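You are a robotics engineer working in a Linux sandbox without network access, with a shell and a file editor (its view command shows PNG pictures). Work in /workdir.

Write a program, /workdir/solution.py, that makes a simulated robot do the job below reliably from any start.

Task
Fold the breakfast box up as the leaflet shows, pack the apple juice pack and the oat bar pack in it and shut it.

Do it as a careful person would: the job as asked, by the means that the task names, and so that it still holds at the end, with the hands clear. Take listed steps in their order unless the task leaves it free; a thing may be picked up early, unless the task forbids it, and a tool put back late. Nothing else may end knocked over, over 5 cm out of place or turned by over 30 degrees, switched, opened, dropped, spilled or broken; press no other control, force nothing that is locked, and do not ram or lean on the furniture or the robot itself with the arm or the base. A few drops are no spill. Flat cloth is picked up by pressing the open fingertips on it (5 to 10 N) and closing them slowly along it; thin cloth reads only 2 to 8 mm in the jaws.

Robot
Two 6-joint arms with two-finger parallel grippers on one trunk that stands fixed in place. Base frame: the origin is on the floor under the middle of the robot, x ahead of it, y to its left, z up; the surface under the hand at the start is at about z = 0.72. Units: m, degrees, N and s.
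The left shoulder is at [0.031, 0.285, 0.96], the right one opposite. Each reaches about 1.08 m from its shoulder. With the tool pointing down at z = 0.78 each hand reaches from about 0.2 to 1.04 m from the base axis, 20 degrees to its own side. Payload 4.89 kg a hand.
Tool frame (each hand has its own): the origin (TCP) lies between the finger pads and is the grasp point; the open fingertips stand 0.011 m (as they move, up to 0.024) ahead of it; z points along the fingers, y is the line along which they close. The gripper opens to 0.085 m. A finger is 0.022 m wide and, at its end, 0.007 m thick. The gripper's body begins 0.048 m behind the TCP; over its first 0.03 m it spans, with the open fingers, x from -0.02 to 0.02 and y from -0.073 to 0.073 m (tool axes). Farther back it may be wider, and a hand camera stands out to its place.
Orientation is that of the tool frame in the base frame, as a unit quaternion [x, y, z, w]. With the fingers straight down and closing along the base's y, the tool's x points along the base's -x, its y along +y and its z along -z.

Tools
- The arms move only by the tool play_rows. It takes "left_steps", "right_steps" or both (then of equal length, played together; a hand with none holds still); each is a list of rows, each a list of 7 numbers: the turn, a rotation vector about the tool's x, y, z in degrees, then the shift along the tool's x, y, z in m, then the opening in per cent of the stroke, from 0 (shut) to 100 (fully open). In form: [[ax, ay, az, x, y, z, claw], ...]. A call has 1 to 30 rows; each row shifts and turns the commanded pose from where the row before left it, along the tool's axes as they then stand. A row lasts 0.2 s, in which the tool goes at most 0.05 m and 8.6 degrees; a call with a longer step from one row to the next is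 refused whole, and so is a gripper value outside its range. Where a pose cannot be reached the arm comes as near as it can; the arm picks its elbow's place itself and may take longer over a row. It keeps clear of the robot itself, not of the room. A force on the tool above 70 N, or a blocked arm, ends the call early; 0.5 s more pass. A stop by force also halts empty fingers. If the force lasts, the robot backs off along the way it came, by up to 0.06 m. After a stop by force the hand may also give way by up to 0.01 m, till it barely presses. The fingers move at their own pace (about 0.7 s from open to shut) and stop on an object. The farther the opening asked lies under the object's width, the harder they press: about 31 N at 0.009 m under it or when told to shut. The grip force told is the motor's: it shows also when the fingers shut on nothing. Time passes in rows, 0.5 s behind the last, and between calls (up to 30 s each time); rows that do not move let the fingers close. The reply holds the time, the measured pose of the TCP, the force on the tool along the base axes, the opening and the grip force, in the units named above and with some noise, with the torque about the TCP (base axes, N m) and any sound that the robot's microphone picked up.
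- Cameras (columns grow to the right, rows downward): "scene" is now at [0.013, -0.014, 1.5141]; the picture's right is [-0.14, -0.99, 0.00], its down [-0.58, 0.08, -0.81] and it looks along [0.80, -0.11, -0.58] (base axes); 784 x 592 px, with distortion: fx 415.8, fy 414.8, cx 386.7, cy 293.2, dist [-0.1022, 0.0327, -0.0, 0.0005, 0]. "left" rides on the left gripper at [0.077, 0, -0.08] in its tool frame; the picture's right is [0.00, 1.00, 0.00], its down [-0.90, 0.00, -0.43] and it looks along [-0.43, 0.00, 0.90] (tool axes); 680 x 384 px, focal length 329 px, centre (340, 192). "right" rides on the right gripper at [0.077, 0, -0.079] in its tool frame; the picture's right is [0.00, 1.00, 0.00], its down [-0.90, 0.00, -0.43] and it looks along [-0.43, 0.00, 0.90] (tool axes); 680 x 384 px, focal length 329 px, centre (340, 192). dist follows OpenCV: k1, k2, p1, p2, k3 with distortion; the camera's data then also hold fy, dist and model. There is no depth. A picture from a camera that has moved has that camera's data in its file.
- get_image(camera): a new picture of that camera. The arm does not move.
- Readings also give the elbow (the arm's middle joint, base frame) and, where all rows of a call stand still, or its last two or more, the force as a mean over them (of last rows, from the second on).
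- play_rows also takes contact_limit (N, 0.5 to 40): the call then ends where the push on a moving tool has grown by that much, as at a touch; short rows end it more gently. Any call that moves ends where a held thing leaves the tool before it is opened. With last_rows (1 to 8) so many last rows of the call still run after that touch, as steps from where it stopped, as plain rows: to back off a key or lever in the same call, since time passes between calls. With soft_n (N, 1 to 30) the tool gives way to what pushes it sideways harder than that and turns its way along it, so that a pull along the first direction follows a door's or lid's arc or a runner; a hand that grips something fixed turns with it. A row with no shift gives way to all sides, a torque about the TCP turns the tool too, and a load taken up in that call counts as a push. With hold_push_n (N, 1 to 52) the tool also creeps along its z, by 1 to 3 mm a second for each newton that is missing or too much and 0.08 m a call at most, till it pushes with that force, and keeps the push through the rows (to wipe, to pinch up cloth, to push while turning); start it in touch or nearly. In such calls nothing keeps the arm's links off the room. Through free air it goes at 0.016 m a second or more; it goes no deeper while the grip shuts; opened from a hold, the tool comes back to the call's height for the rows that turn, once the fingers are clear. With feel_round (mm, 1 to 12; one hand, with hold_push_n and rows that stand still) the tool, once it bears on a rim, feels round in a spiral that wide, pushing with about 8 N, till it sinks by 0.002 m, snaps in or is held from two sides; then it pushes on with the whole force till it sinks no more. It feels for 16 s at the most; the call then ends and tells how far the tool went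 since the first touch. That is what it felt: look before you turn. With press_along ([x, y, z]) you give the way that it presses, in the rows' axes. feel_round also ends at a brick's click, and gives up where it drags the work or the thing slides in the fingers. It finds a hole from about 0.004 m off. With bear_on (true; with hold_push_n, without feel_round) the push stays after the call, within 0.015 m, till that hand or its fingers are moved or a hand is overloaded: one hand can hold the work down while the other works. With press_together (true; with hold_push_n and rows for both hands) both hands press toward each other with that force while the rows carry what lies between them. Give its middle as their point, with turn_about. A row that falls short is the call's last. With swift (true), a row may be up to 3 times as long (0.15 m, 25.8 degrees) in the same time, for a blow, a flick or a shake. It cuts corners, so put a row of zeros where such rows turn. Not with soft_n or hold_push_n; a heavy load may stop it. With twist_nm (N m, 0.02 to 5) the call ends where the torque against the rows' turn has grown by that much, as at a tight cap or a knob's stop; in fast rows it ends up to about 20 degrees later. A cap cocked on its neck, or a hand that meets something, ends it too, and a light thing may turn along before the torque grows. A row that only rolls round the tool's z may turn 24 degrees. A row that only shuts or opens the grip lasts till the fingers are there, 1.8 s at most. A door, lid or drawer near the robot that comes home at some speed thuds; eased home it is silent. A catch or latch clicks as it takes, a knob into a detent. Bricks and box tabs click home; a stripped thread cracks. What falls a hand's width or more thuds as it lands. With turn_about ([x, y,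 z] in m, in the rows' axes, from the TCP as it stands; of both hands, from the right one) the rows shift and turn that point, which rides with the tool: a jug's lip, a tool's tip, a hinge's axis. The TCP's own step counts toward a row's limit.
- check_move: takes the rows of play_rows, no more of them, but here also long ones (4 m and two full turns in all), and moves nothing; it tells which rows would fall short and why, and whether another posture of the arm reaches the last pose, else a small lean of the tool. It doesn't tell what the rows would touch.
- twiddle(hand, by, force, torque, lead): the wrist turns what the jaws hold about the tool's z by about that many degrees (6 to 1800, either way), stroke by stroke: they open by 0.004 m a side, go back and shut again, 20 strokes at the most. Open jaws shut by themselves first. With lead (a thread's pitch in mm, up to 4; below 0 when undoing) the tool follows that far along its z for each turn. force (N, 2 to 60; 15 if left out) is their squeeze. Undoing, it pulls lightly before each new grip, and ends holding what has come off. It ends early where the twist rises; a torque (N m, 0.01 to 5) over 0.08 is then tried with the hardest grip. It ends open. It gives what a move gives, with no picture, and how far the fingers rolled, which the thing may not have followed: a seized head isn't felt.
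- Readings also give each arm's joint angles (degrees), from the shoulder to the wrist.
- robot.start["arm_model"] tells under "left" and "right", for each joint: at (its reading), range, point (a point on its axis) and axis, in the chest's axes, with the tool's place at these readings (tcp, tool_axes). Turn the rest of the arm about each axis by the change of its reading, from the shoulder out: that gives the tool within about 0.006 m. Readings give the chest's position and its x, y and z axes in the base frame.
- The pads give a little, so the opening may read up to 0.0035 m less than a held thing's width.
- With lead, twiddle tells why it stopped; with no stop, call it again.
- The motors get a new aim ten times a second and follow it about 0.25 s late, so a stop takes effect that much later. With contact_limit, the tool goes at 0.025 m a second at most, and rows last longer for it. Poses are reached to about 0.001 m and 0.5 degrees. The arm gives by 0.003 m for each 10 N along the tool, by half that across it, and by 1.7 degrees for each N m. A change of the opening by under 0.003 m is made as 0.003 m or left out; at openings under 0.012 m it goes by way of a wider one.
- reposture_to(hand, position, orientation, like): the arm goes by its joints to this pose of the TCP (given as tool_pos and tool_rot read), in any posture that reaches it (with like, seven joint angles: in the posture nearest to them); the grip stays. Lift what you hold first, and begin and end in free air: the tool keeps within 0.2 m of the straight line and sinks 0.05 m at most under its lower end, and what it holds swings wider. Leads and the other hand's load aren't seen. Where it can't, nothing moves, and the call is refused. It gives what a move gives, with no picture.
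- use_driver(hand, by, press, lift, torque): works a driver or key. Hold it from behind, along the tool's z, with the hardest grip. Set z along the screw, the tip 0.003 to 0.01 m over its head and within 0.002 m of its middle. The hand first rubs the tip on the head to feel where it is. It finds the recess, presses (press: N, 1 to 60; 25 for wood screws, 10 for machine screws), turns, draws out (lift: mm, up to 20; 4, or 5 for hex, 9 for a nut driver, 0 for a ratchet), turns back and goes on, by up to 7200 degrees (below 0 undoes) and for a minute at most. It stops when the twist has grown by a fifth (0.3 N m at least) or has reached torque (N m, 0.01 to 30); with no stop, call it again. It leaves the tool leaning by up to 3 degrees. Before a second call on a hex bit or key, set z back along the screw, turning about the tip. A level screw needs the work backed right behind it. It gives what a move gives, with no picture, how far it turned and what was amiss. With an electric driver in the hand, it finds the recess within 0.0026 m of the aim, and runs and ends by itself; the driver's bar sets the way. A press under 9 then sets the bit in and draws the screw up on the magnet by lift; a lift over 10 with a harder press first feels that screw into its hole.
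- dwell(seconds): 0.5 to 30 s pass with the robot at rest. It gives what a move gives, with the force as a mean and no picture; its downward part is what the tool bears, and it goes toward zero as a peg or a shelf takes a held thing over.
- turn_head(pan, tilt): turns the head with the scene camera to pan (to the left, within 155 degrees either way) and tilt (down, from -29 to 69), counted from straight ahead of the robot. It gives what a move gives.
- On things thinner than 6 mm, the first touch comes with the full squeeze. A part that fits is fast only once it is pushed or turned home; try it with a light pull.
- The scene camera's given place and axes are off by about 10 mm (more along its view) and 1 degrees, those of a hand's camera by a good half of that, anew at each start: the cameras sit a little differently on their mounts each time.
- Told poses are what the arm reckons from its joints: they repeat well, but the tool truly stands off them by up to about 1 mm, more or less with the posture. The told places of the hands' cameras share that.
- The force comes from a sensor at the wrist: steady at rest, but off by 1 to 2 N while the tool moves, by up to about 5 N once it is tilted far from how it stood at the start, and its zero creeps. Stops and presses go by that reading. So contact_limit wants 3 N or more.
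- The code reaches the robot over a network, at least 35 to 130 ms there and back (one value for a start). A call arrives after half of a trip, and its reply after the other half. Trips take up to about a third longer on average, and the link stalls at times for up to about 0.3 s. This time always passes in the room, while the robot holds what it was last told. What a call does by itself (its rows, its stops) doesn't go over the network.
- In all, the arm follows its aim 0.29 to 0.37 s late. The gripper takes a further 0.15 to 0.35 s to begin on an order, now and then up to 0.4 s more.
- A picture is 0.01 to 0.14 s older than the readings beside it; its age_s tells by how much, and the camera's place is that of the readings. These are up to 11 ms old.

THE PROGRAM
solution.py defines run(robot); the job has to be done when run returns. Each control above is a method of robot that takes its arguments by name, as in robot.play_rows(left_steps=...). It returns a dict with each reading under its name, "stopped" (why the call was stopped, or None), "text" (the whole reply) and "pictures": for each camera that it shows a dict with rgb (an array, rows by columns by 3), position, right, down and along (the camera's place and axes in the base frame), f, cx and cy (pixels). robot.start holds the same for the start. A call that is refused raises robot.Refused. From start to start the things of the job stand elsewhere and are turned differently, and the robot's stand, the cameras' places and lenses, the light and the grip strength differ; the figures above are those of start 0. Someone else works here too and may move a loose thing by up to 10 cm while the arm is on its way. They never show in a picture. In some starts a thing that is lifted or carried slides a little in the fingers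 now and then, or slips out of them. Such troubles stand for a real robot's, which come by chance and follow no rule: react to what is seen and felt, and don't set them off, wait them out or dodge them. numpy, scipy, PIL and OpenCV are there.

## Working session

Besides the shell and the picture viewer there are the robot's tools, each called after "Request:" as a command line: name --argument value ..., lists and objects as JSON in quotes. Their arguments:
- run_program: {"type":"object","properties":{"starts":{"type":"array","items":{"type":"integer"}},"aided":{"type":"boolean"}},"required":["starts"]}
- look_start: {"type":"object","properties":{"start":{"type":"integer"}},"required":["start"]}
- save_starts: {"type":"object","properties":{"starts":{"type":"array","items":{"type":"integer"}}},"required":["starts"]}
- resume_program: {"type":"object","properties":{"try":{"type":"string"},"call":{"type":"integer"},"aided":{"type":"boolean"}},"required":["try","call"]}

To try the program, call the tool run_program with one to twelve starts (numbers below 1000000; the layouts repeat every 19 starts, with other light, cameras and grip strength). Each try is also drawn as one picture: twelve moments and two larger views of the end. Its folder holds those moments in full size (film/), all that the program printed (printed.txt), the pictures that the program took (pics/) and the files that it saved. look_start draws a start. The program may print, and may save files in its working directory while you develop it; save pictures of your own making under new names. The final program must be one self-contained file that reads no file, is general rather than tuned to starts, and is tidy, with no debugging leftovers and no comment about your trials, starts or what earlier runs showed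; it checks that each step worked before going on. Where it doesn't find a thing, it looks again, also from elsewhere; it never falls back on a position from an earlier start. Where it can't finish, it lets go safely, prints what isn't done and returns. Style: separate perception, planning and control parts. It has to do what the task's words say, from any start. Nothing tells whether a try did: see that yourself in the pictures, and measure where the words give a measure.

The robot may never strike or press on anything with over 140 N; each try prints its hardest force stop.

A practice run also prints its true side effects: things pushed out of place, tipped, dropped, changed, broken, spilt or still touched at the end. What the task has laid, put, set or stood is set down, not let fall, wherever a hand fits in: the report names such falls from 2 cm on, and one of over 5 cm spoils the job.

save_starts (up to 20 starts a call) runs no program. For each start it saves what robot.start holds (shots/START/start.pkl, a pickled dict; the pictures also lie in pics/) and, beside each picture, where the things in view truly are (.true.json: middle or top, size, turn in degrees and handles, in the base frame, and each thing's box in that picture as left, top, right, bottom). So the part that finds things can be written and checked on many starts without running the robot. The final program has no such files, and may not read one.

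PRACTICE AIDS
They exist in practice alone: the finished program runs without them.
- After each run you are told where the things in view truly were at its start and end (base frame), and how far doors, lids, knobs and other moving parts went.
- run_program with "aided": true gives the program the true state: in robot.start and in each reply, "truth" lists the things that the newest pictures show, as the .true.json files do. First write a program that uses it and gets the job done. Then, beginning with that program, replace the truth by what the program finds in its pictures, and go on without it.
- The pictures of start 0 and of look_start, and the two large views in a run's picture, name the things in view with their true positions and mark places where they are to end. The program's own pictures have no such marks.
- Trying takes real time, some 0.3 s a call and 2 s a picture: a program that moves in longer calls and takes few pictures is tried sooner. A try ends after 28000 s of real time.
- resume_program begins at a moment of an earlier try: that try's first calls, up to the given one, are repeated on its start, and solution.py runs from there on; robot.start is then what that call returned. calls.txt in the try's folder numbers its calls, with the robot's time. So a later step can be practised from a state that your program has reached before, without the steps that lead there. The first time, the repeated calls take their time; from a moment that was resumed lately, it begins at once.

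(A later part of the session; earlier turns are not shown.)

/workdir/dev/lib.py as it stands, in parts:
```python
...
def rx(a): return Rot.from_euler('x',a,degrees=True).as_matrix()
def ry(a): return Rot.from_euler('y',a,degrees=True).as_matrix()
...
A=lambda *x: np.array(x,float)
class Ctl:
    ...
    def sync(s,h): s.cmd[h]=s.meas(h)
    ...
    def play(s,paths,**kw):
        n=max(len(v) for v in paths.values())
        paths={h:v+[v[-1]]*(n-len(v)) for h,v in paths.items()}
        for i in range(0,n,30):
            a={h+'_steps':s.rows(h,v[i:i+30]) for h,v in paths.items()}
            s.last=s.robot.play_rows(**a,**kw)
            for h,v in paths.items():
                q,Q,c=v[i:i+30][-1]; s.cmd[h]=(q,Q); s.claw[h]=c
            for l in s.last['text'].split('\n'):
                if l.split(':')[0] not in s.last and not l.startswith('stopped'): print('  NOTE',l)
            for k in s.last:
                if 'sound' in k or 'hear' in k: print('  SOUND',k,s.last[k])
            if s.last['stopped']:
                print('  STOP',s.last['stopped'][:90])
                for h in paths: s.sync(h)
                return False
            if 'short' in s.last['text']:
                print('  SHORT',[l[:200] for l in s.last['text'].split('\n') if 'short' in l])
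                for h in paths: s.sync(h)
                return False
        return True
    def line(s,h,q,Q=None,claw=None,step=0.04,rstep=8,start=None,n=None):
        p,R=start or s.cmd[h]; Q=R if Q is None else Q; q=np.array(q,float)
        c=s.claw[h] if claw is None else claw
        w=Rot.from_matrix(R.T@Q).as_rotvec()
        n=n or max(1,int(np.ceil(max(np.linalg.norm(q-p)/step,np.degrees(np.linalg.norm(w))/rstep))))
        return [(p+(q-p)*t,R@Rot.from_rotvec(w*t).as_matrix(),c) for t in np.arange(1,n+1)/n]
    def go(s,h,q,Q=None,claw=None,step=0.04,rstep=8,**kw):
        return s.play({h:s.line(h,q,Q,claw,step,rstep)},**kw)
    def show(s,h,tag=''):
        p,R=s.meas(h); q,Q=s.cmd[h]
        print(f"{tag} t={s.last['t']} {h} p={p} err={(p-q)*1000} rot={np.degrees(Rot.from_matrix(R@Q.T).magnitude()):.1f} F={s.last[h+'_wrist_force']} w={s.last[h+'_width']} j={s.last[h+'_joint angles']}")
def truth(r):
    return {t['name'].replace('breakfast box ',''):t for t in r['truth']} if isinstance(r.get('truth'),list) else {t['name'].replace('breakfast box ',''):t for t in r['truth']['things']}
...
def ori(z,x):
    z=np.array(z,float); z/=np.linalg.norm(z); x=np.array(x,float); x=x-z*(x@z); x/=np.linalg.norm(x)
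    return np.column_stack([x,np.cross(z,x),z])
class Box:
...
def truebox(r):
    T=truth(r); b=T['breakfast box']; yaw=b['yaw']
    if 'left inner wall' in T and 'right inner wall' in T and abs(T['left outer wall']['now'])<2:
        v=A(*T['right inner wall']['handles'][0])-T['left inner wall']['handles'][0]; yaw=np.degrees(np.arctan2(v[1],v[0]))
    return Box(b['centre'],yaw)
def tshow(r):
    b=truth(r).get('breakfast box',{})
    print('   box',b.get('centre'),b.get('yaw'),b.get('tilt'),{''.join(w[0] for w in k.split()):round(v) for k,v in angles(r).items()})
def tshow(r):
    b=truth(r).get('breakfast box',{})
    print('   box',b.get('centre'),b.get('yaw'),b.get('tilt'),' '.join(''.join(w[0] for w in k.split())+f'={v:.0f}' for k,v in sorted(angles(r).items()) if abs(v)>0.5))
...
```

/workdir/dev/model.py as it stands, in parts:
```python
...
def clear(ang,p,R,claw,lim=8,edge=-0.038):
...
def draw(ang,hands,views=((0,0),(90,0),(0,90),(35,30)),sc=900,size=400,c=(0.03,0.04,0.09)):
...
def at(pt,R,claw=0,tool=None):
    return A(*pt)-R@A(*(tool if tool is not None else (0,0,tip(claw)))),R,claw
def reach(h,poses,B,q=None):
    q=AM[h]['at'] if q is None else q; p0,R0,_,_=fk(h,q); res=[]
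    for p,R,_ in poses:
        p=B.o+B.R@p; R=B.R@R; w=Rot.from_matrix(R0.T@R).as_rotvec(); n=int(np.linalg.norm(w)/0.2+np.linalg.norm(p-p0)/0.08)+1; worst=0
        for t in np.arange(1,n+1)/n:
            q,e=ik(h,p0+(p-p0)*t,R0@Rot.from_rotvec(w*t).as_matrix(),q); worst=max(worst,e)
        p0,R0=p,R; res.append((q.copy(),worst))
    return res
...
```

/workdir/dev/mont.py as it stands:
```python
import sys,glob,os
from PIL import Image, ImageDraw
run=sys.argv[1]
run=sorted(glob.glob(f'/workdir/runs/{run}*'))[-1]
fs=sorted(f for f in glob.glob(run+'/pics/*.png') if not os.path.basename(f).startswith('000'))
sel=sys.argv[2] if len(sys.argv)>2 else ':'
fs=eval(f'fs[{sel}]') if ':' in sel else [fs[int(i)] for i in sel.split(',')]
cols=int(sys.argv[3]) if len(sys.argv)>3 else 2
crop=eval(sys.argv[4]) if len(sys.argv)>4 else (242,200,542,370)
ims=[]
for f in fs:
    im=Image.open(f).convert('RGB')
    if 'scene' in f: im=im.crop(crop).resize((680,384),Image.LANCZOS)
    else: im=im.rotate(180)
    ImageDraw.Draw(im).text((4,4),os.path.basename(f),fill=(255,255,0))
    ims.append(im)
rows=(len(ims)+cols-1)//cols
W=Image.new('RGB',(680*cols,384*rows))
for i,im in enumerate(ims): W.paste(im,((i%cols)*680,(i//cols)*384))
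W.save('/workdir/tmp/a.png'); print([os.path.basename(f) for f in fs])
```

```bash
cd /workdir; for r in 008 009 010; do echo "--- $r"; cat runs/${r}_start17/solution.py | tail -n +5; cut -c1-200 runs/${r}_start17/printed.txt | head -40; done
```

```text
--- 008
    c=Ctl(robot)
    B=truebox(robot.start)
    # inner pad of the front finger; closing along box Y, camera to the right
    D=rx(8)@ori([0,0,-1],[1,0,0]); print(D)
    sg=-np.sign(D[1,1])
    F=(0,sg*0.0425,0.0107)
    RL=ry(-35)@ori([0,0,-1],[-1,0,0])
    c.play({'left':c.line('left',*B.pose([-0.04,0.0,0.04],RL),claw=0),'right':c.line('right',*B.pose([0.05,-0.14,0.03],D,F),claw=100)})
    c.go('left',*B.pose([-0.04,0.0,0.013],RL))
    c.go('left',*B.pose([-0.04,0.0,0.0],RL),step=0.002,contact_limit=4); c.show('left')
    c.last=robot.play_rows(left_steps=[[0]*7]*8,hold_push_n=20,bear_on=True,press_along=list(c.cmd['left'][1].T@A(0,0,-1))); c.show('left'); print(c.last['text'].split('\n')[-1])
    c.go('right',*B.pose([0.05,-0.134,0.006],D,F)); c.show('right')
    c.go('right',*B.pose([0.05,-0.134,-0.003],D,F),step=0.001,contact_limit=3); c.show('right')
    z0=B.inv(c.cmd['right'][0]+c.cmd['right'][1]@A(*F))[2]; print('z0',z0)
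    z0+=0.0004
    c.go('right',*B.pose([0.05,-0.122,z0],D,F),step=0.001,contact_limit=3); c.show('right'); tshow(c.last)
    y0=B.inv(c.cmd['right'][0]+c.cmd['right'][1]@A(*F))[1]; print('edge',y0)
    L=-y0-0.059
    def pt(th,r,dz=0): return [0.05,-0.059-r*np.cos(np.radians(th)),z0+r*np.sin(np.radians(th))+dz]
    def arc(t0,t1,r0,r1,dz0=0,dz1=0):
        n=max(2,int(abs(t1-t0)/4))
        c.play({'right':[(*B.pose(pt(t,r,dz),D,F),100) for t,r,dz in zip(np.linspace(t0,t1,n+1)[1:],np.linspace(r0,r1,n+1)[1:],np.linspace(dz0,dz1,n+1)[1:])]})
        c.show('right',f'th={t1}'); tshow(c.last)
    L=0.0685
    for d in (2,4,6):
        c.go('right',*B.pose(pt(0,L-0.001*d),D,F)); c.show('right'); c.show('left'); tshow(c.last)
    arc(0,12,L-0.006,L-0.005)
    arc(12,20,L-0.005,L-0.003,0,-0.005)
    r=robot.get_image(camera='right'); tshow(r)
    if angles(r)['front wall']<5: return
    arc(20,45,L-0.003,L-0.003,-0.005,-0.008)
    arc(45,90,L-0.003,L-0.005,-0.008,-0.008)
    r=robot.get_image(camera='scene'); tshow(r)
    arc(90,70,L-0.005,L-0.003,-0.008,-0.008);arc(70,45,L-0.005,L-0.003,-0.008,-0.008);arc(45,25,L-0.005,L-0.003,-0.008,-0.008)
    c.last=robot.dwell(seconds=3); tshow(c.last)
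    r=robot.get_image(camera='scene'); tshow(r)
    r=robot.get_image(camera='right'); tshow(r)
[[ 1.      0.      0.    ]
 [ 0.     -0.9903  0.1392]
 [ 0.     -0.1392 -0.9903]]
  STOP stopped in row 5 (left hand): the force on the tool changed by as much as was asked; the commanded pose now lies on the row's line, as far along as the tool got
 t=5.6 l p=[0.5972 0.1078 0.7485] e=[0. 0. 0.] r=0.0 F=[-0.7, -0.2, 0.2] w=0.0
 t=7.9 l p=[0.5972 0.1079 0.748 ] e=[ 0.   0.1 -0.5] r=0.4 F=[-5.2, -0.6, 18.4] w=0.0
head pan, tilt: [5.9, 47.9]
 t=8.9 r p=[0.5027 0.0041 0.7424] e=[-0.7 -0.3 -0.1] r=0.2 F=[0.0, -0.5, 0.3] w=0.0853
  STOP stopped in row 9 (right hand): the force on the tool changed by as much as was asked; the commanded pose now lies on the row's line, as far along as the tool got
 t=11.3 r p=[0.5026 0.0046 0.7374] e=[0. 0. 0.] r=0.0 F=[0.4, -0.2, 0.3] w=0.0853
z0 0.0008093455848497966
  STOP stopped in row 10 (right hand): the force on the tool changed by as much as was asked; the commanded pose now lies on the row's line, as far along as the tool got
 t=14.0 r p=[0.5107 0.0042 0.7386] e=[0. 0. 0.] r=0.0 F=[-1.1, 0.2, 3.4] w=0.0855
   box [0.597, 0.054, 0.721] -90.0 0 
edge -0.12667125071922086
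 t=14.9 r p=[0.511  0.0043 0.7385] e=[-0.9 -0.1  0.8] r=0.2 F=[-2.2, 0.2, 4.7] w=0.0855
 t=14.9 l p=[0.5973 0.1078 0.7481] e=[ 0.1  0.  -0.4] r=0.4 F=[-5.5, -0.5, 20.7] w=0.0
   box [0.597, 0.054, 0.721] -90.0 0 
 t=15.8 r p=[0.5129 0.0048 0.739 ] e=[-1.   0.4  1.3] r=0.5 F=[-3.6, 0.2, 6.0] w=0.0855
 t=15.8 l p=[0.5973 0.1078 0.7481] e=[ 0.1  0.  -0.4] r=0.4 F=[-5.4, -0.4, 20.8] w=0.0
   box [0.597, 0.054, 0.721] -90.0 0 
 t=16.8 r p=[0.5139 0.005  0.739 ] e=[-2.   0.6  1.3] r=0.5 F=[-5.1, -0.5, 8.0] w=0.0855
 t=16.8 l p=[0.5973 0.1078 0.7481] e=[ 0.1  0.  -0.4] r=0.4 F=[-5.2, -0.5, 20.3] w=0.0
   box [0.597, 0.054, 0.721] -90.0 0 
th=12 t=18.1 r p=[0.5162 0.0043 0.7494] e=[-0.1 -0.1 -1.5] r=0.2 F=[-0.3, -0.1, -0.1] w=0.0853
   box [0.597, 0.054, 0.721] -90.0 0 
th=20 t=19.2 r p=[0.5166 0.0042 0.7537] e=[-0.2 -0.1 -1.4] r=0.2 F=[0.1, 0.0, 0.1] w=0.0853
   box [0.597, 0.054, 0.721] -90.0 0 
   box [0.597, 0.054, 0.721] -90.0 0 
--- 009
    c=Ctl(robot)
    B=truebox(robot.start)
    D=rx(3.5)@ori([0,0,-1],[1,0,0])
    sg=-np.sign(D[1,1])
    F=(0,sg*0.0425,0.0107)
    RL=ry(-35)@ori([0,0,-1],[-1,0,0])
    c.play({'left':c.line('left',*B.pose([-0.04,0.0,0.04],RL),claw=0),'right':c.line('right',*B.pose([0.05,-0.14,0.03],D,F),claw=100)})
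    c.go('left',*B.pose([-0.04,0.0,0.013],RL))
    c.go('left',*B.pose([-0.04,0.0,0.0],RL),step=0.002,contact_limit=4); c.show('left')
    c.last=robot.play_rows(left_steps=[[0]*7]*8,hold_push_n=20,bear_on=True,press_along=list(c.cmd['left'][1].T@A(0,0,-1))); c.show('left')
    c.go('right',*B.pose([0.05,-0.134,0.006],D,F)); c.show('right')
    c.go('right',*B.pose([0.05,-0.134,-0.003],D,F),step=0.001,contact_limit=3); c.show('right')
    z0=B.inv(c.cmd['right'][0]+c.cmd['right'][1]@A(*F))[2]; print('z0',z0)
    z0-=0.0005
    L=0.0685
    def pt(th,r,dz=0): return [0.05,-0.059-r*np.cos(np.radians(th)),z0+r*np.sin(np.radians(th))+dz]
    def P(th,r,dz=0): return (*B.pose(pt(th,r,dz),D,F),100)
    c.play({'right':[P(0,L+d) for d in (0.004,0.002,0,-0.001,-0.002,-0.0025)]}); c.show('right'); tshow(c.last)
    c.play({'right':[P(t,L-0.0025) for t in (4,10,18,26,34)]}); c.show('right'); tshow(c.last)
    c.play({'right':[P(34,L+0.015)]}); c.show('right'); tshow(c.last)
    c.last=robot.dwell(seconds=3); tshow(c.last)
    r=robot.get_image(camera='right'); tshow(r)
  STOP stopped in row 4 (left hand): the force on the tool changed by as much as was asked; the commanded pose now lies on the row's line, as far along as the tool got
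 t=5.4 l p=[0.5974 0.1083 0.7485] e=[0. 0. 0.] r=0.0 F=[-0.7, -0.5, 0.5] w=0.0
 t=7.8 l p=[0.5974 0.1083 0.748 ] e=[ 0.   0.  -0.5] r=0.4 F=[-6.0, -1.1, 21.0] w=0.0
 t=8.8 r p=[0.5043 0.0044 0.7403] e=[-0.3 -0.   1. ] r=0.2 F=[0.2, -0.4, -0.2] w=0.0853
  STOP stopped in row 10 (right hand): the force on the tool changed by as much as was asked; the commanded pose now lies on the row's line, as far along as the tool got
 t=11.4 r p=[0.5038 0.0042 0.7338] e=[0. 0. 0.] r=0.0 F=[0.1, 0.0, 0.1] w=0.0853
z0 0.0003583882443000119
 t=13.3 r p=[0.5123 0.0046 0.7331] e=[-1.2  0.2 -0. ] r=0.6 F=[-5.3, -1.7, 2.9] w=0.0853
   box [0.598, 0.054, 0.721] -90.0 0 
 t=15.1 r p=[0.5245 0.0045 0.77  ] e=[-0.3  0.2 -0. ] r=0.2 F=[0.4, -0.1, 0.1] w=0.0853
   box [0.598, 0.054, 0.721] -90.0 0 fw=1
 t=16.0 r p=[0.5105 0.0041 0.7795] e=[ 0.2 -0.3 -0.3] r=0.2 F=[0.3, 0.6, 0.5] w=0.0853
   box [0.598, 0.054, 0.721] -90.0 0 fw=1
   box [0.598, 0.054, 0.721] -90.0 0 fw=1
   box [0.598, 0.054, 0.721] -90.0 0 fw=1
--- 010
    c=Ctl(robot)
    B=truebox(robot.start)
    D=rx(40)@ori([0,0,-1],[0,-1,0])@rz(0)
    D=ori([0,0.64,-0.77],[1,0,0]); sg=np.sign(D[2,1]); print(D)
    F=(0,sg*0.0065,TIP)
    RL=ry(-35)@ori([0,0,-1],[-1,0,0])
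    c.play({'left':c.line('left',*B.pose([-0.04,0.03,0.04],RL),claw=0),'right':c.line('right',*B.pose([0.05,-0.22,0.03],D,F),claw=0)})
    c.go('left',*B.pose([-0.04,0.03,0.013],RL))
    c.go('left',*B.pose([-0.04,0.03,0.0],RL),step=0.002,contact_limit=4); c.show('left')
    c.go('left',c.cmd['left'][0]+[0,0,-0.002]); c.show('left')
    c.go('left',c.cmd['left'][0]+[-0.045,0,0],step=0.004); c.show('left'); tshow(c.last)
    c.last=robot.play_rows(left_steps=[[0]*7]*8,hold_push_n=20,bear_on=True,press_along=list(c.cmd['left'][1].T@A(0,0,-1))); c.show('left'); tshow(c.last)
    B=truebox(c.last)
    c.go('right',*B.pose([0.05,-0.14,-0.008],D,F))
    r=0.058
    def P(th): 
        t=np.radians(th); return (*B.pose([0.05,-0.059-r*np.cos(t)-0.0015*np.sin(t),0.0015+r*np.sin(t)-0.0015*np.cos(t)],D,F),0)
    c.play({'right':[P(-15)]}); c.last=robot.dwell(seconds=1); c.show('right','base'); robot.get_image(camera='right')
    cur=-15
    for th in (-8,-4,0,4,10,20,0,40,20,0,60,40,20,90,70,50,30):
        n=int(abs(th-cur)/6)+1
        c.play({'right':[P(t) for t in np.linspace(cur,th,n+1)[1:]]+[P(th)]*3}); cur=th
        print(th,c.last['right_wrist_force'],end=''); tshow(c.last)
    c.last=robot.dwell(seconds=10); tshow(c.last)
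    r=robot.get_image(camera='right'); tshow(r)
[[ 1.      0.      0.    ]
 [ 0.     -0.769   0.6392]
 [ 0.     -0.6392 -0.769 ]]
  STOP stopped in row 4 (left hand): the force on the tool changed by as much as was asked; the commanded pose now lies on the row's line, as far along as the tool got
 t=5.7 l p=[0.6273 0.1077 0.7485] e=[0. 0. 0.] r=0.0 F=[-0.5, -0.6, 0.3] w=0.0
 t=6.6 l p=[0.6273 0.1078 0.7484] e=[0.  0.1 1.9] r=0.1 F=[-2.1, -0.9, 4.9] w=0.0
 t=9.7 l p=[0.5841 0.1082 0.7484] e=[1.8 0.5 1.9] r=0.3 F=[1.1, 0.0, 5.1] w=0.0
   box [0.563, 0.052, 0.721] -89.0 0 
 t=12.0 l p=[0.5838 0.1085 0.748 ] e=[1.5 0.8 1.5] r=0.6 F=[-2.7, -1.1, 20.1] w=0.0
   box [0.563, 0.052, 0.721] -89.0 0 
base t=15.6 r p=[ 0.4285 -0.0005  0.7189] e=[-0.6 -0.2 -0.2] r=0.4 F=[-4.2, -0.3, 0.4] w=0.0
-8 [-0.7, -0.4, -1.3]   box [0.566, 0.052, 0.721] -87.0 0 fw=7
-4 [-0.6, 0.3, -1.3]   box [0.566, 0.052, 0.721] -87.0 0 fw=10
0 [-0.8, 0.0, -1.9]   box [0.566, 0.052, 0.721] -87.0 0 fw=12
4 [-1.3, 0.0, -2.3]   box [0.566, 0.052, 0.722] -87.0 0 fw=15
10 [-1.0, 0.3, -2.6]   box [0.566, 0.052, 0.722] -87.0 0 fw=19
20 [-2.2, 0.0, -2.3]   box [0.566, 0.052, 0.722] -87.0 0 fw=28
0 [-1.5, -0.1, 1.7]   box [0.566, 0.052, 0.721] -87.0 0 fw=13
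40 [-2.6, -0.6, -1.3]   box [0.567, 0.052, 0.721] -87.0 0 fw=42
20 [-4.1, -0.4, 2.8]   box [0.567, 0.052, 0.721] -87.0 0 fw=27
0 [-0.1, -0.2, 1.4]   box [0.567, 0.052, 0.721] -87.0 0 fw=18
60 [-2.3, -0.6, -0.5]   box [0.567, 0.052, 0.721] -87.0 0 fw=58
40 [-2.4, -0.2, 1.1]   box [0.567, 0.052, 0.721] -87.0 0 fw=41
20 [0.0, 0.4, 1.5]   box [0.567, 0.052, 0.721] -87.0 0 fw=28
90 [-2.6, -1.0, 1.5]   box [0.567, 0.052, 0.721] -87.0 0 fw=83
70 [-1.2, -0.1, 0.6]   box [0.567, 0.052, 0.721] -87.0 0 fw=67
50 [-1.0, 0.4, 1.3]   box [0.567, 0.052, 0.721] -87.0 0 fw=50
30 [0.4, -0.1, 1.4]   box [0.567, 0.052, 0.721] -87.0 0 fw=41
   box [0.567, 0.052, 0.721] -87.0 0 fw=41
   box [0.567, 0.052, 0.721] -87.0 0 fw=41
```

```bash
cd /workdir; cat >> dev/lib.py <<'E'

def tipz(claw): return 0.0237-0.013*(claw/100)**2.5
def P(B,pt,R,claw=0,tool=None):
    return (*B.pose(pt,R,tool if tool is not None else (0,0,tipz(claw))),claw)
def path(c,h,poses,step=0.04,rstep=8):
    out=[]; st=c.cmd[h]
    for p,R,cl in poses:
        out+=c.line(h,p,R,cl,step,rstep,start=st); st=(p,R)
    return out
def mv(c,h,*poses,step=0.04,rstep=8,still=0,**kw):
    o=path(c,h,poses,step,rstep)
    return c.play({h:o+[o[-1]]*still},**kw)
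def press(c,h,force=20,n=4):
    c.last=c.robot.play_rows(**{h+'_steps':[[0]*6+[c.claw[h]]]*n},hold_push_n=force,bear_on=True,press_along=list(c.cmd[h][1].T@A(0,0,-1))); c.sync(h)
def release(c,h,dz=0.02):
    c.go(h,c.cmd[h][0]+[0,0,dz]); c.sync(h)
def hold(c,B,h,pt,R,force=25):
    mv(c,h,P(B,[pt[0],pt[1],0.015],R))
    mv(c,h,P(B,[pt[0],pt[1],0.0],R),step=0.004,contact_limit=4)
    press(c,h,force); c.show(h,'hold')
def snap(c,*cams):
    for k in cams: tshow(c.robot.get_image(camera=k))
_play=Ctl.play
E
sed -i "s/print('  STOP',s.last\['stopped'\]\[:90\])/('as much as was asked' in s.last['stopped']) or print('  STOP',s.last['stopped'][:140])/" dev/lib.py
cat > dev/t1.py <<'E'
from model import *
B=Box((0.60,0.0),-90)
D=ori([0,0,-1],[0,-1,0])
R1=ry(55)@D
def corner(th,k=0.5,extra=0.012):
    a=np.radians(th); b=a*(1+k); return A(0.059+0.069*np.cos(a)+(0.1145+extra)*np.cos(b),0.069*np.sin(a)+(0.1145+extra)*np.sin(b))
ims=[];ps=[]
RL=rx(15)@ry(-25)@ori([0,0,-1],[-1,0,0])
H=at((-0.05,-0.012,0.008),RL)
for th in (6,30,60,75):
    y,z=corner(th); b=1.5*th
    R=rx(min(b,45)*0.8)@R1 if 0 else R1
    n=A(-np.sin(np.radians(b)),np.cos(np.radians(b)))
    pose=at((0.062,y-n[0]*0.012,z-n[1]*0.028),R); ps.append(pose)
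    ang=dict(bw=th,l=0.5*th)
    print(th,pose[0],clear(ang,*pose),'|',clear(ang,*H)); ims.append(draw(ang,[H,pose],c=(0.05,0.1,0.1),sc=750))
for q,e in reach('right',ps,B): print(q.round(),round(e,4))
cv2.imwrite('/workdir/tmp/a.png',np.vstack(ims))
E
cd dev; python3 t1.py
```

```text
6 [0.0814 0.2544 0.0129] fing+/tf:0 fing-/table:0 link-/table:0 pad+/table:0 pad-/table:0 palm/table:0 pad+/l:4 fing+/l:5 pad+/tf:6 | pad-/floor:0 pad+/floor:1 pad-/table:2 fing-/floor:4 pad+/table:4 fing-/table:7
30 [0.0814 0.2167 0.1177] fing+/tf:0 pad+/tf:0 pad-/tf:3 pad+/l:5 pad-/l:5 fing+/l:7 | pad-/floor:0 pad+/floor:1 pad-/table:2 fing-/floor:4 pad+/table:4 fing-/table:7
60 [0.0814 0.1055 0.1998] pad+/tf:0 pad-/tf:0 fing+/tf:1 fing-/tf:1 fing-/l:4 pad-/l:5 | pad-/floor:0 pad+/floor:1 pad-/table:2 fing-/floor:4 pad+/table:4 fing-/table:7
75 [0.0814 0.0395 0.2078] pad-/tf:0 fing-/tf:1 pad+/tf:2 fing+/tf:7 | pad-/floor:0 pad+/floor:1 pad-/table:2 fing-/floor:4 pad+/table:4 fing-/table:7
[  0.  68.   0.  62. 130.  35.   1.] 0.0
[  0.  54.   0.  73. 127.  35.   1.] 0.0
[  1.  35.   0.  94. 130.  35.   1.] 0.0
[  1.  28.   0. 106. 135.  35.   1.] 0.0
```

View /workdir/tmp/a.png

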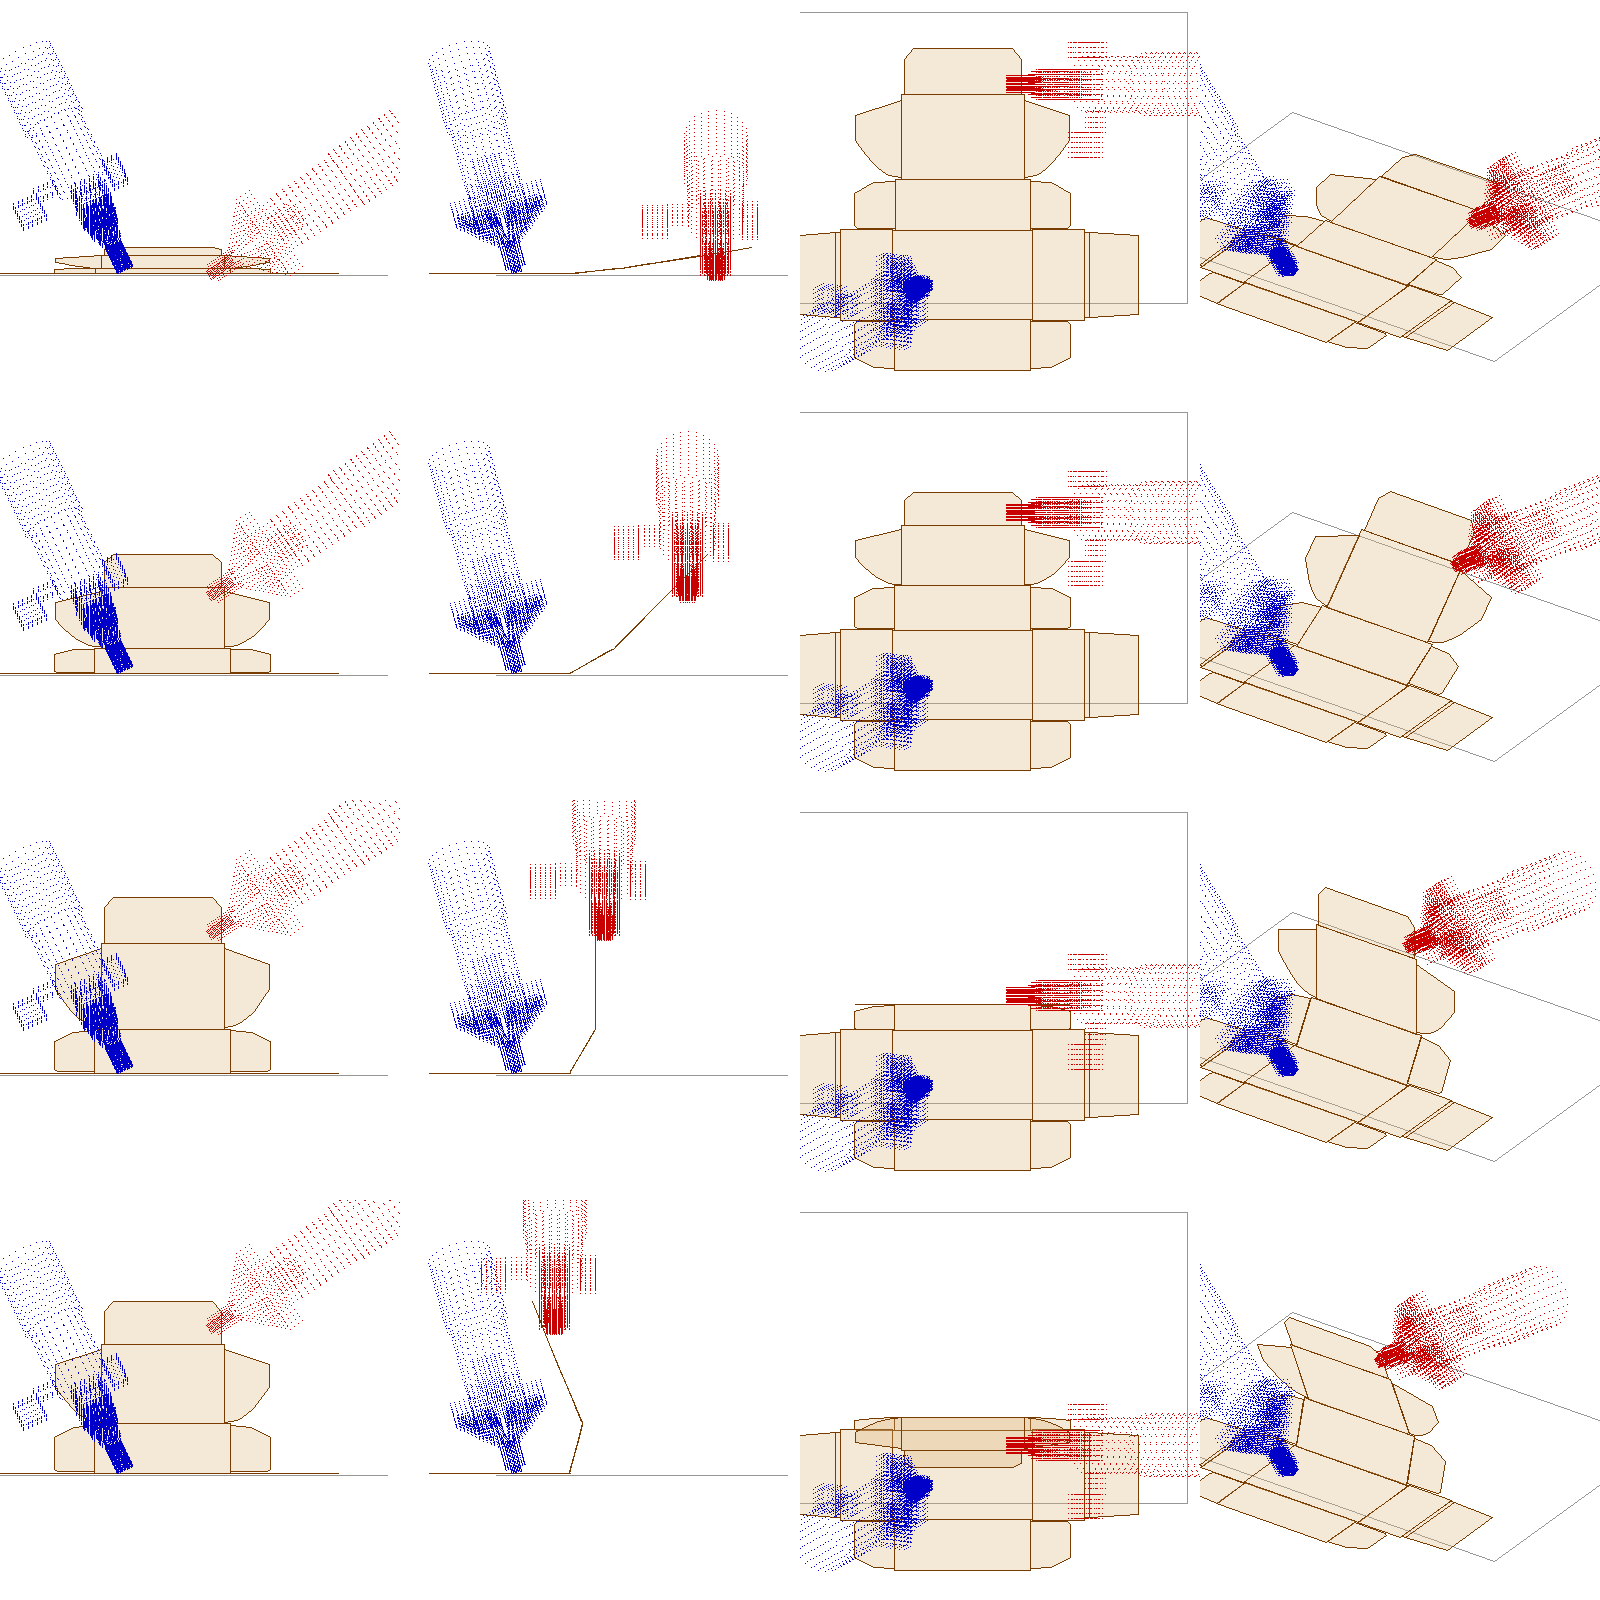

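```bash
cd /workdir; cat > dev/ph.py <<'E'
from lib import *
D=ori([0,0,-1],[0,-1,0])
def drag(c,B,G,pts=((-0.13,0.02),(0.13,0.02))):
    H=('left','right')
    c.play({h:path(c,h,[P(B,[*p,0.015],D)]) for h,p in zip(H,pts)})
    c.play({h:path(c,h,[P(B,[*p,0.0],D)],0.004) for h,p in zip(H,pts)})
    c.show('left'); c.show('right')
    c.play({h:c.line(h,*P(G,[*p,0.0],D),n=12) for h,p in zip(H,pts)})
    c.show('left'); c.show('right'); tshow(c.last)
    c.play({h:path(c,h,[P(G,[*p,0.03],D)]) for h,p in zip(H,pts)})
def corner(th,k=0.5,extra=0.012):
    a=np.radians(th); b=a*(1+k); return A(0.059+0.069*np.cos(a)+(0.1145+extra)*np.cos(b),0.069*np.sin(a)+(0.1145+extra)*np.sin(b))
R1=ry(55)@D
RL=rx(15)@ry(-25)@ori([0,0,-1],[-1,0,0])
def seesaw(c,B):
    c.play({'left':path(c,'left',[P(B,[-0.0,-0.078,0.03],RL)]),'right':path(c,'right',[P(B,[0.13,0.1,0.10],D),P(B,[0.11,0.255,0.05],R1)])})
    mv(c,'left',P(B,[0,-0.078,0.009],RL))
    for z in (0,-0.005,-0.009):
        mv(c,'left',P(B,[0,-0.078,z],RL),step=0.003); c.show('left'); tshow(c.last)
    snap(c,'right','scene')
    print(truth(c.last).get('tuck flap'))
E
cat > solution.py <<'E'
import sys,os,time,pickle
sys.path.insert(0,'/workdir/dev')
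from ph import *
def run(robot):
    c=Ctl(robot)
    B=truebox(robot.start)
    G=Box((0.455+0.038,0.0),-90)
    drag(c,B,G)
    r=robot.get_image(camera='scene'); B=truebox(r); print(B.o,B.R[0])
    snap(c,'left','right')
    seesaw(c,B)
E
```

```text
(no output)
```

Request:
run_program --starts '[17]' --aided true

```text
start 17: the program ran to its end; ended at 17 s after 14 calls; force stops 0; side effects: togo front is still touched; picture: runs/016_start17/film.png
truly, at the start (base frame, m): breakfast box middle [0.597, 0.054, 0.721], turned -90.0 degrees; apple juice pack middle [0.688, 0.334, 0.736], turned 81.0 degrees; breakfast box inside top [0.601, 0.054, 0.723], turned -90.0 degrees; oat bar pack middle [0.837, -0.156, 0.729], turned 22.0 degrees; green hopper middle [0.64, 0.515, 0.767], turned -83.0 degrees; breakfast box right inner wall middle [0.596, -0.149, 0.721], turned to 0.0 degrees (shut 90.0, open 0.0); breakfast box right wall top middle [0.596, -0.112, 0.721], turned to 0.0 degrees (shut 90.0, open 0.0); hopper lid middle [0.535, 0.5, 0.733], turned -80.0 degrees; breakfast box left inner wall middle [0.598, 0.257, 0.721], turned to 0.0 degrees (shut 90.0, open 0.0); breakfast box right outer wall middle [0.596, -0.074, 0.721], turned to -0.0 degrees (shut 90.0, open 0.0); chute middle [0.63, 0.62, 0.762], turned -85.0 degrees; breakfast box left wall top middle [0.598, 0.22, 0.721], turned to 0.0 degrees (shut 90.0, open 0.0); breakfast box right back ear middle [0.688, -0.063, 0.721], turned to 0.0 degrees (shut 90.0, open 0.0); breakfast box right front ear middle [0.504, -0.062, 0.721], turned to -0.0 degrees (shut 90.0, open 0.0); paddle wheel middle [0.531, 0.603, 0.738], turned 8.0 degrees; breakfast box left outer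 wall middle [0.598, 0.182, 0.721], turned to -0.0 degrees (shut 90.0, open 0.0)
truly, at the end (base frame, m): breakfast box middle [0.489, 0.007, 0.757], turned -90.0 degrees; apple juice pack middle [0.688, 0.334, 0.736], turned 81.0 degrees; breakfast box inside top [0.491, 0.007, 0.761], turned -90.0 degrees; oat bar pack middle [0.837, -0.156, 0.729], turned 22.0 degrees; breakfast box front wall middle [0.422, 0.007, 0.693], turned to -2.9 degrees (shut 90.0, open 0.0); breakfast box left front ear middle [0.423, 0.123, 0.693], turned to 0.0 degrees (shut 90.0, open 0.0); breakfast box right front ear middle [0.423, -0.11, 0.693], turned to 0.0 degrees (shut 90.0, open 0.0); breakfast box left outer wall middle [0.489, 0.135, 0.757], turned to 0.0 degrees (shut 90.0, open 0.0); breakfast box right outer wall middle [0.489, -0.121, 0.757], turned to 0.0 degrees (shut 90.0, open 0.0); breakfast box back wall middle [0.558, 0.007, 0.82], turned to -1.0 degrees (shut 90.0, open 0.0); breakfast box right lid wing middle [0.627, -0.101, 0.881], turned to 0.0 degrees (shut 90.0, open 0.0); breakfast box left wall top middle [0.489, 0.172, 0.757], turned to 0.1 degrees (shut 90.0, open 0.0); breakfast box right wall top middle [0.489, -0.159, 0.757], turned to 0.1 degrees (shut 90.0, open 0.0); breakfast box left back ear middle [0.557, 0.123, 0.819], turned to 0.0 degrees (shut 90.0, open 0.0); breakfast box right back ear middle [0.557, -0.11, 0.819], turned to 0.0 degrees (shut 90.0, open 0.0); breakfast box left inner wall middle [0.489, 0.21, 0.757], turned to 0.0 degrees (shut 90.0, open 0.0)
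truly, parts that move: breakfast box right inner wall turns from 90 (shut) to 0 (open) degrees: 0 at the start, 0 to 0 on the way, 0 at the end; breakfast box right wall top turns from 90 (shut) to 0 (open) degrees: 0 at the start, 0 to 0.1 on the way, 0.1 at the end; breakfast box left inner wall turns from 90 (shut) to 0 (open) degrees: 0 at the start, 0 to 0 on the way, 0 at the end; breakfast box right outer wall turns from 90 (shut) to 0 (open) degrees: -0 at the start, -0 to -0 on the way, 0 at the end; breakfast box left wall top turns from 90 (shut) to 0 (open) degrees: 0 at the start, 0 to 0.1 on the way, 0.1 at the end; breakfast box right back ear turns from 90 (shut) to 0 (open) degrees: 0 at the start, 0 to 0 on the way, 0 at the end; breakfast box right front ear turns from 90 (shut) to 0 (open) degrees: -0 at the start, -0 to -0 on the way, 0 at the end; breakfast box left outer wall turns from 90 (shut) to 0 (open) degrees: -0 at the start, -0 to -0 on the way, 0 at the end
 t=3.8 l p=[0.6178 0.184  0.7463] e=[0.2 0.1 2.6] r=0.3 F=[-2.2, 0.4, 7.9] w=0.0
 t=3.8 r p=[ 0.6165 -0.0759  0.7464] e=[0.1 0.2 2.7] r=0.3 F=[-1.8, -0.8, 6.8] w=0.0
 t=7.0 l p=[0.5143 0.1307 0.7466] e=[1.3 0.7 2.9] r=0.4 F=[2.0, 2.4, 6.9] w=0.0
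 t=7.0 r p=[ 0.5143 -0.1287  0.7466] e=[1.3 1.3 2.9] r=0.3 F=[2.8, 1.9, 7.3] w=0.0
   box [0.509, 0.007, 0.722] -90.0 0 
[0.508 0.007 0.72 ] [0.0022 1.     0.    ]
   box [0.508, 0.007, 0.722] -90.0 0 
   box [0.508, 0.007, 0.722] -90.0 0 
 t=14.2 l p=[0.4248 0.0167 0.7417] e=[ 0.4 -0.1  1. ] r=0.3 F=[-1.1, -0.7, 3.4] w=0.0
   box [0.506, 0.007, 0.736] -90.0 15 bw=-1 fw=-4
 t=15.3 l p=[0.4249 0.0168 0.7362] e=[ 0.5 -0.   0.5] r=0.3 F=[-1.4, -0.4, 2.8] w=0.0
   box [0.497, 0.007, 0.751] -90.0 32 bw=-1 fw=-4
 t=16.5 l p=[0.4246 0.0167 0.7323] e=[ 0.2 -0.1  0.6] r=0.3 F=[-1.7, -0.6, 2.0] w=0.0
   box [0.489, 0.007, 0.757] -90.0 43 bw=-1 fw=-3
   box [0.489, 0.007, 0.757] -90.0 43 bw=-1 fw=-3
   box [0.489, 0.007, 0.757] -90.0 43 bw=-1 fw=-3
None
```

```bash
cd /workdir; cat runs/016_start17/calls.txt | tr '\n' ';'; python3 dev/mont.py 016 : 2 "(200,200,600,426)"
```

```text
1 2.3 s play_rows;2 3.8 s play_rows;3 7.0 s play_rows;4 7.9 s play_rows;5 8.1 s get_image;6 8.2 s get_image;7 8.4 s get_image;8 11.7 s play_rows;9 12.7 s play_rows;10 14.2 s play_rows;11 15.3 s play_rows;12 16.5 s play_rows;13 16.6 s get_image;14 16.7 s get_image;['006_scene.png', '007_left.png', '008_right.png', '015_right.png', '016_scene.png']
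```

View /workdir/tmp/a.png

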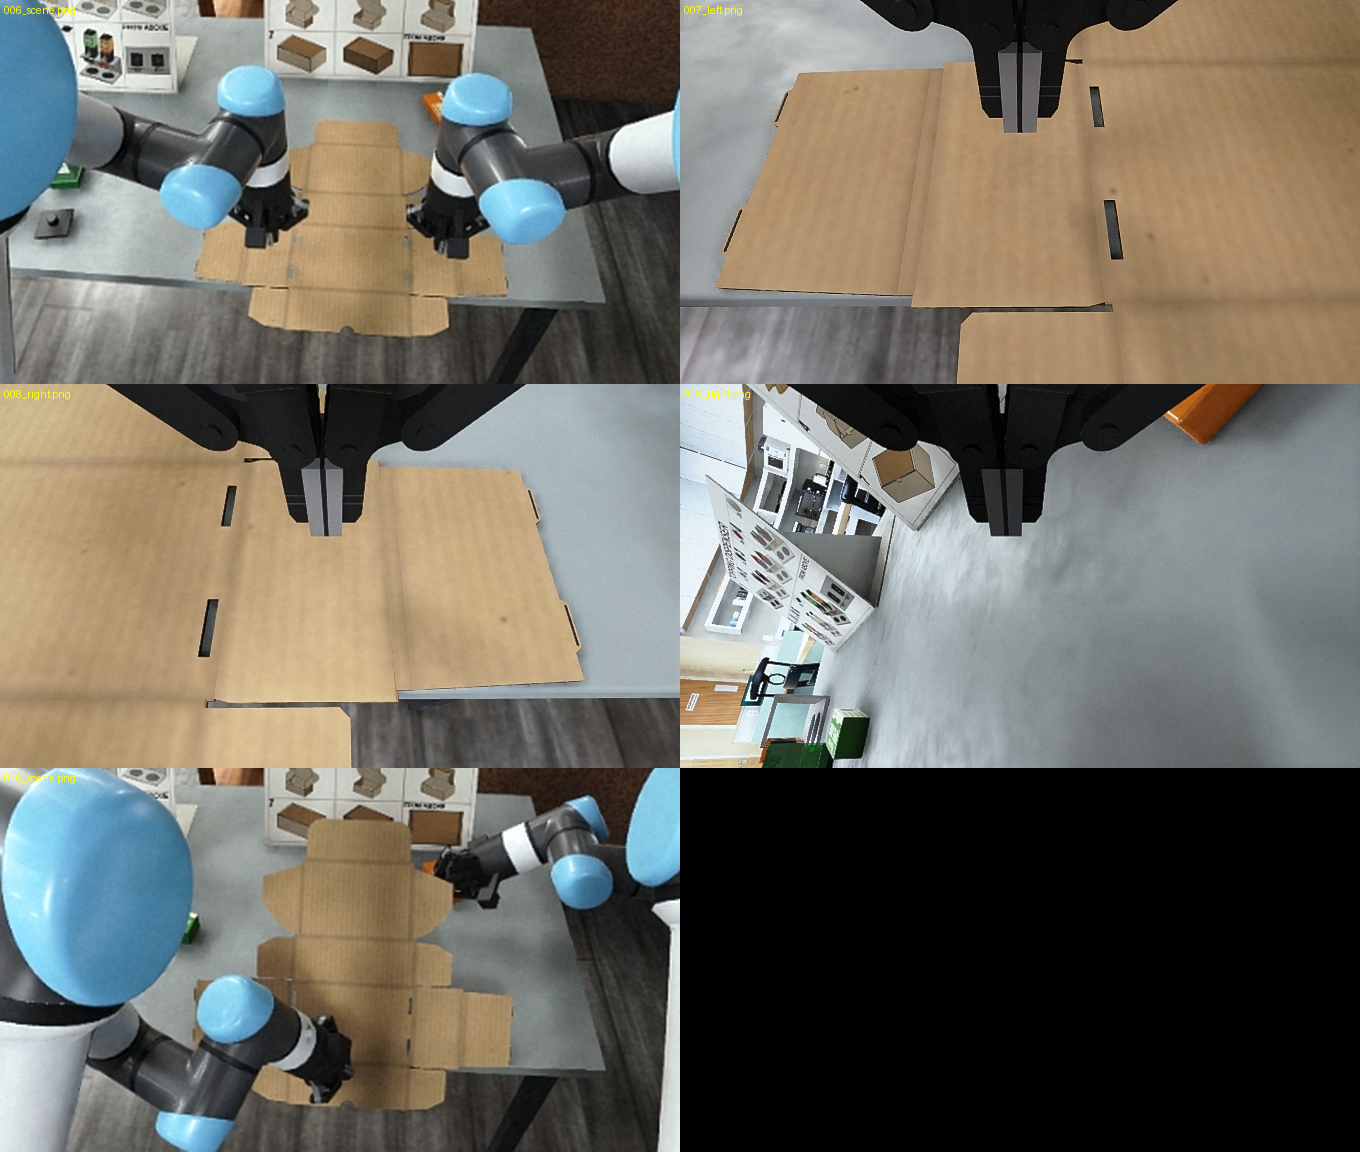

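```bash
cd /workdir; cat > dev/ph.py <<'E'
from lib import *
D=ori([0,0,-1],[0,-1,0])
def tb(c,cam='scene'):
    r=c.robot.get_image(camera=cam); tshow(r); B=truebox(r); return B
def drag(c,B,G,pts=((-0.13,0.02),(0.13,0.02))):
    H=('left','right')
    c.play({h:path(c,h,[P(B,[*p,0.015],D)])+path(c,h,[P(B,[*p,0.015],D)])[-1:] for h,p in zip(H,pts)})
    c.play({h:path(c,h,[P(B,[*p,0.0],D)],0.004) for h,p in zip(H,pts)})
    G2=Box(B.o+(G.o-B.o)*1.15,-90)
    c.play({h:c.line(h,*P(G2,[*p,0.0],D),n=int(np.linalg.norm(G2.o-B.o)/0.01)+2) for h,p in zip(H,pts)})
    c.play({h:path(c,h,[P(G2,[*p,0.03],D)]) for h,p in zip(H,pts)})
def corner(th,k=0.5,extra=0.012):
    a=np.radians(th); b=a*(1+k); return A(0.059+0.069*np.cos(a)+(0.1145+extra)*np.cos(b),0.069*np.sin(a)+(0.1145+extra)*np.sin(b))
R1=ry(55)@D
RL=rx(15)@ry(-25)@ori([0,0,-1],[-1,0,0])
def seesaw(c,B):
    c.play({'left':path(c,'left',[P(B,[-0.0,-0.078,0.03],RL)]),'right':path(c,'right',[P(B,[0.13,0.1,0.12],D),P(B,[0.13,0.262,0.075],R1)])})
    mv(c,'left',P(B,[0,-0.078,0.009],RL))
    mv(c,'left',P(B,[0,-0.078,-0.0125],RL),step=0.003); c.show('left'); tshow(c.last)
    mv(c,'right',P(B,[0.06,0.25,0.075],R1),P(B,[0.06,0.238,0.075],R1))
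    mv(c,'left',P(B,[0,-0.078,0.012],RL),step=0.003); tshow(c.last)
    mv(c,'left',P(B,[0,-0.078,0.04],RL),P(B,[-0.045,-0.01,0.04],RL),P(B,[-0.045,-0.01,0.025],RL)); snap(c,'scene')
    mv(c,'left',P(B,[-0.045,-0.01,0.006],RL),step=0.003); c.show('left'); tshow(c.last)
    press(c,'left',25); c.show('left'); tshow(c.last)
E
cat > solution.py <<'E'
import sys,os,time,pickle
sys.path.insert(0,'/workdir/dev')
from ph import *
def run(robot):
    c=Ctl(robot)
    B=truebox(robot.start)
    G=Box((0.450+0.036,0.0),-90)
    drag(c,B,G)
    B=tb(c)
    seesaw(c,B)
    B=tb(c)
    for th in (35,50,65,80):
        y,z=corner(th,0.25); b=np.radians(1.25*th)
        mv(c,'right',P(B,[0.06,y+0.011*min(1,2*np.sin(b)),z-0.028*max(0.5,np.cos(b))],R1),step=0.015); c.show('right'); snap(c,'scene')
E
```

```text
(no output)
```

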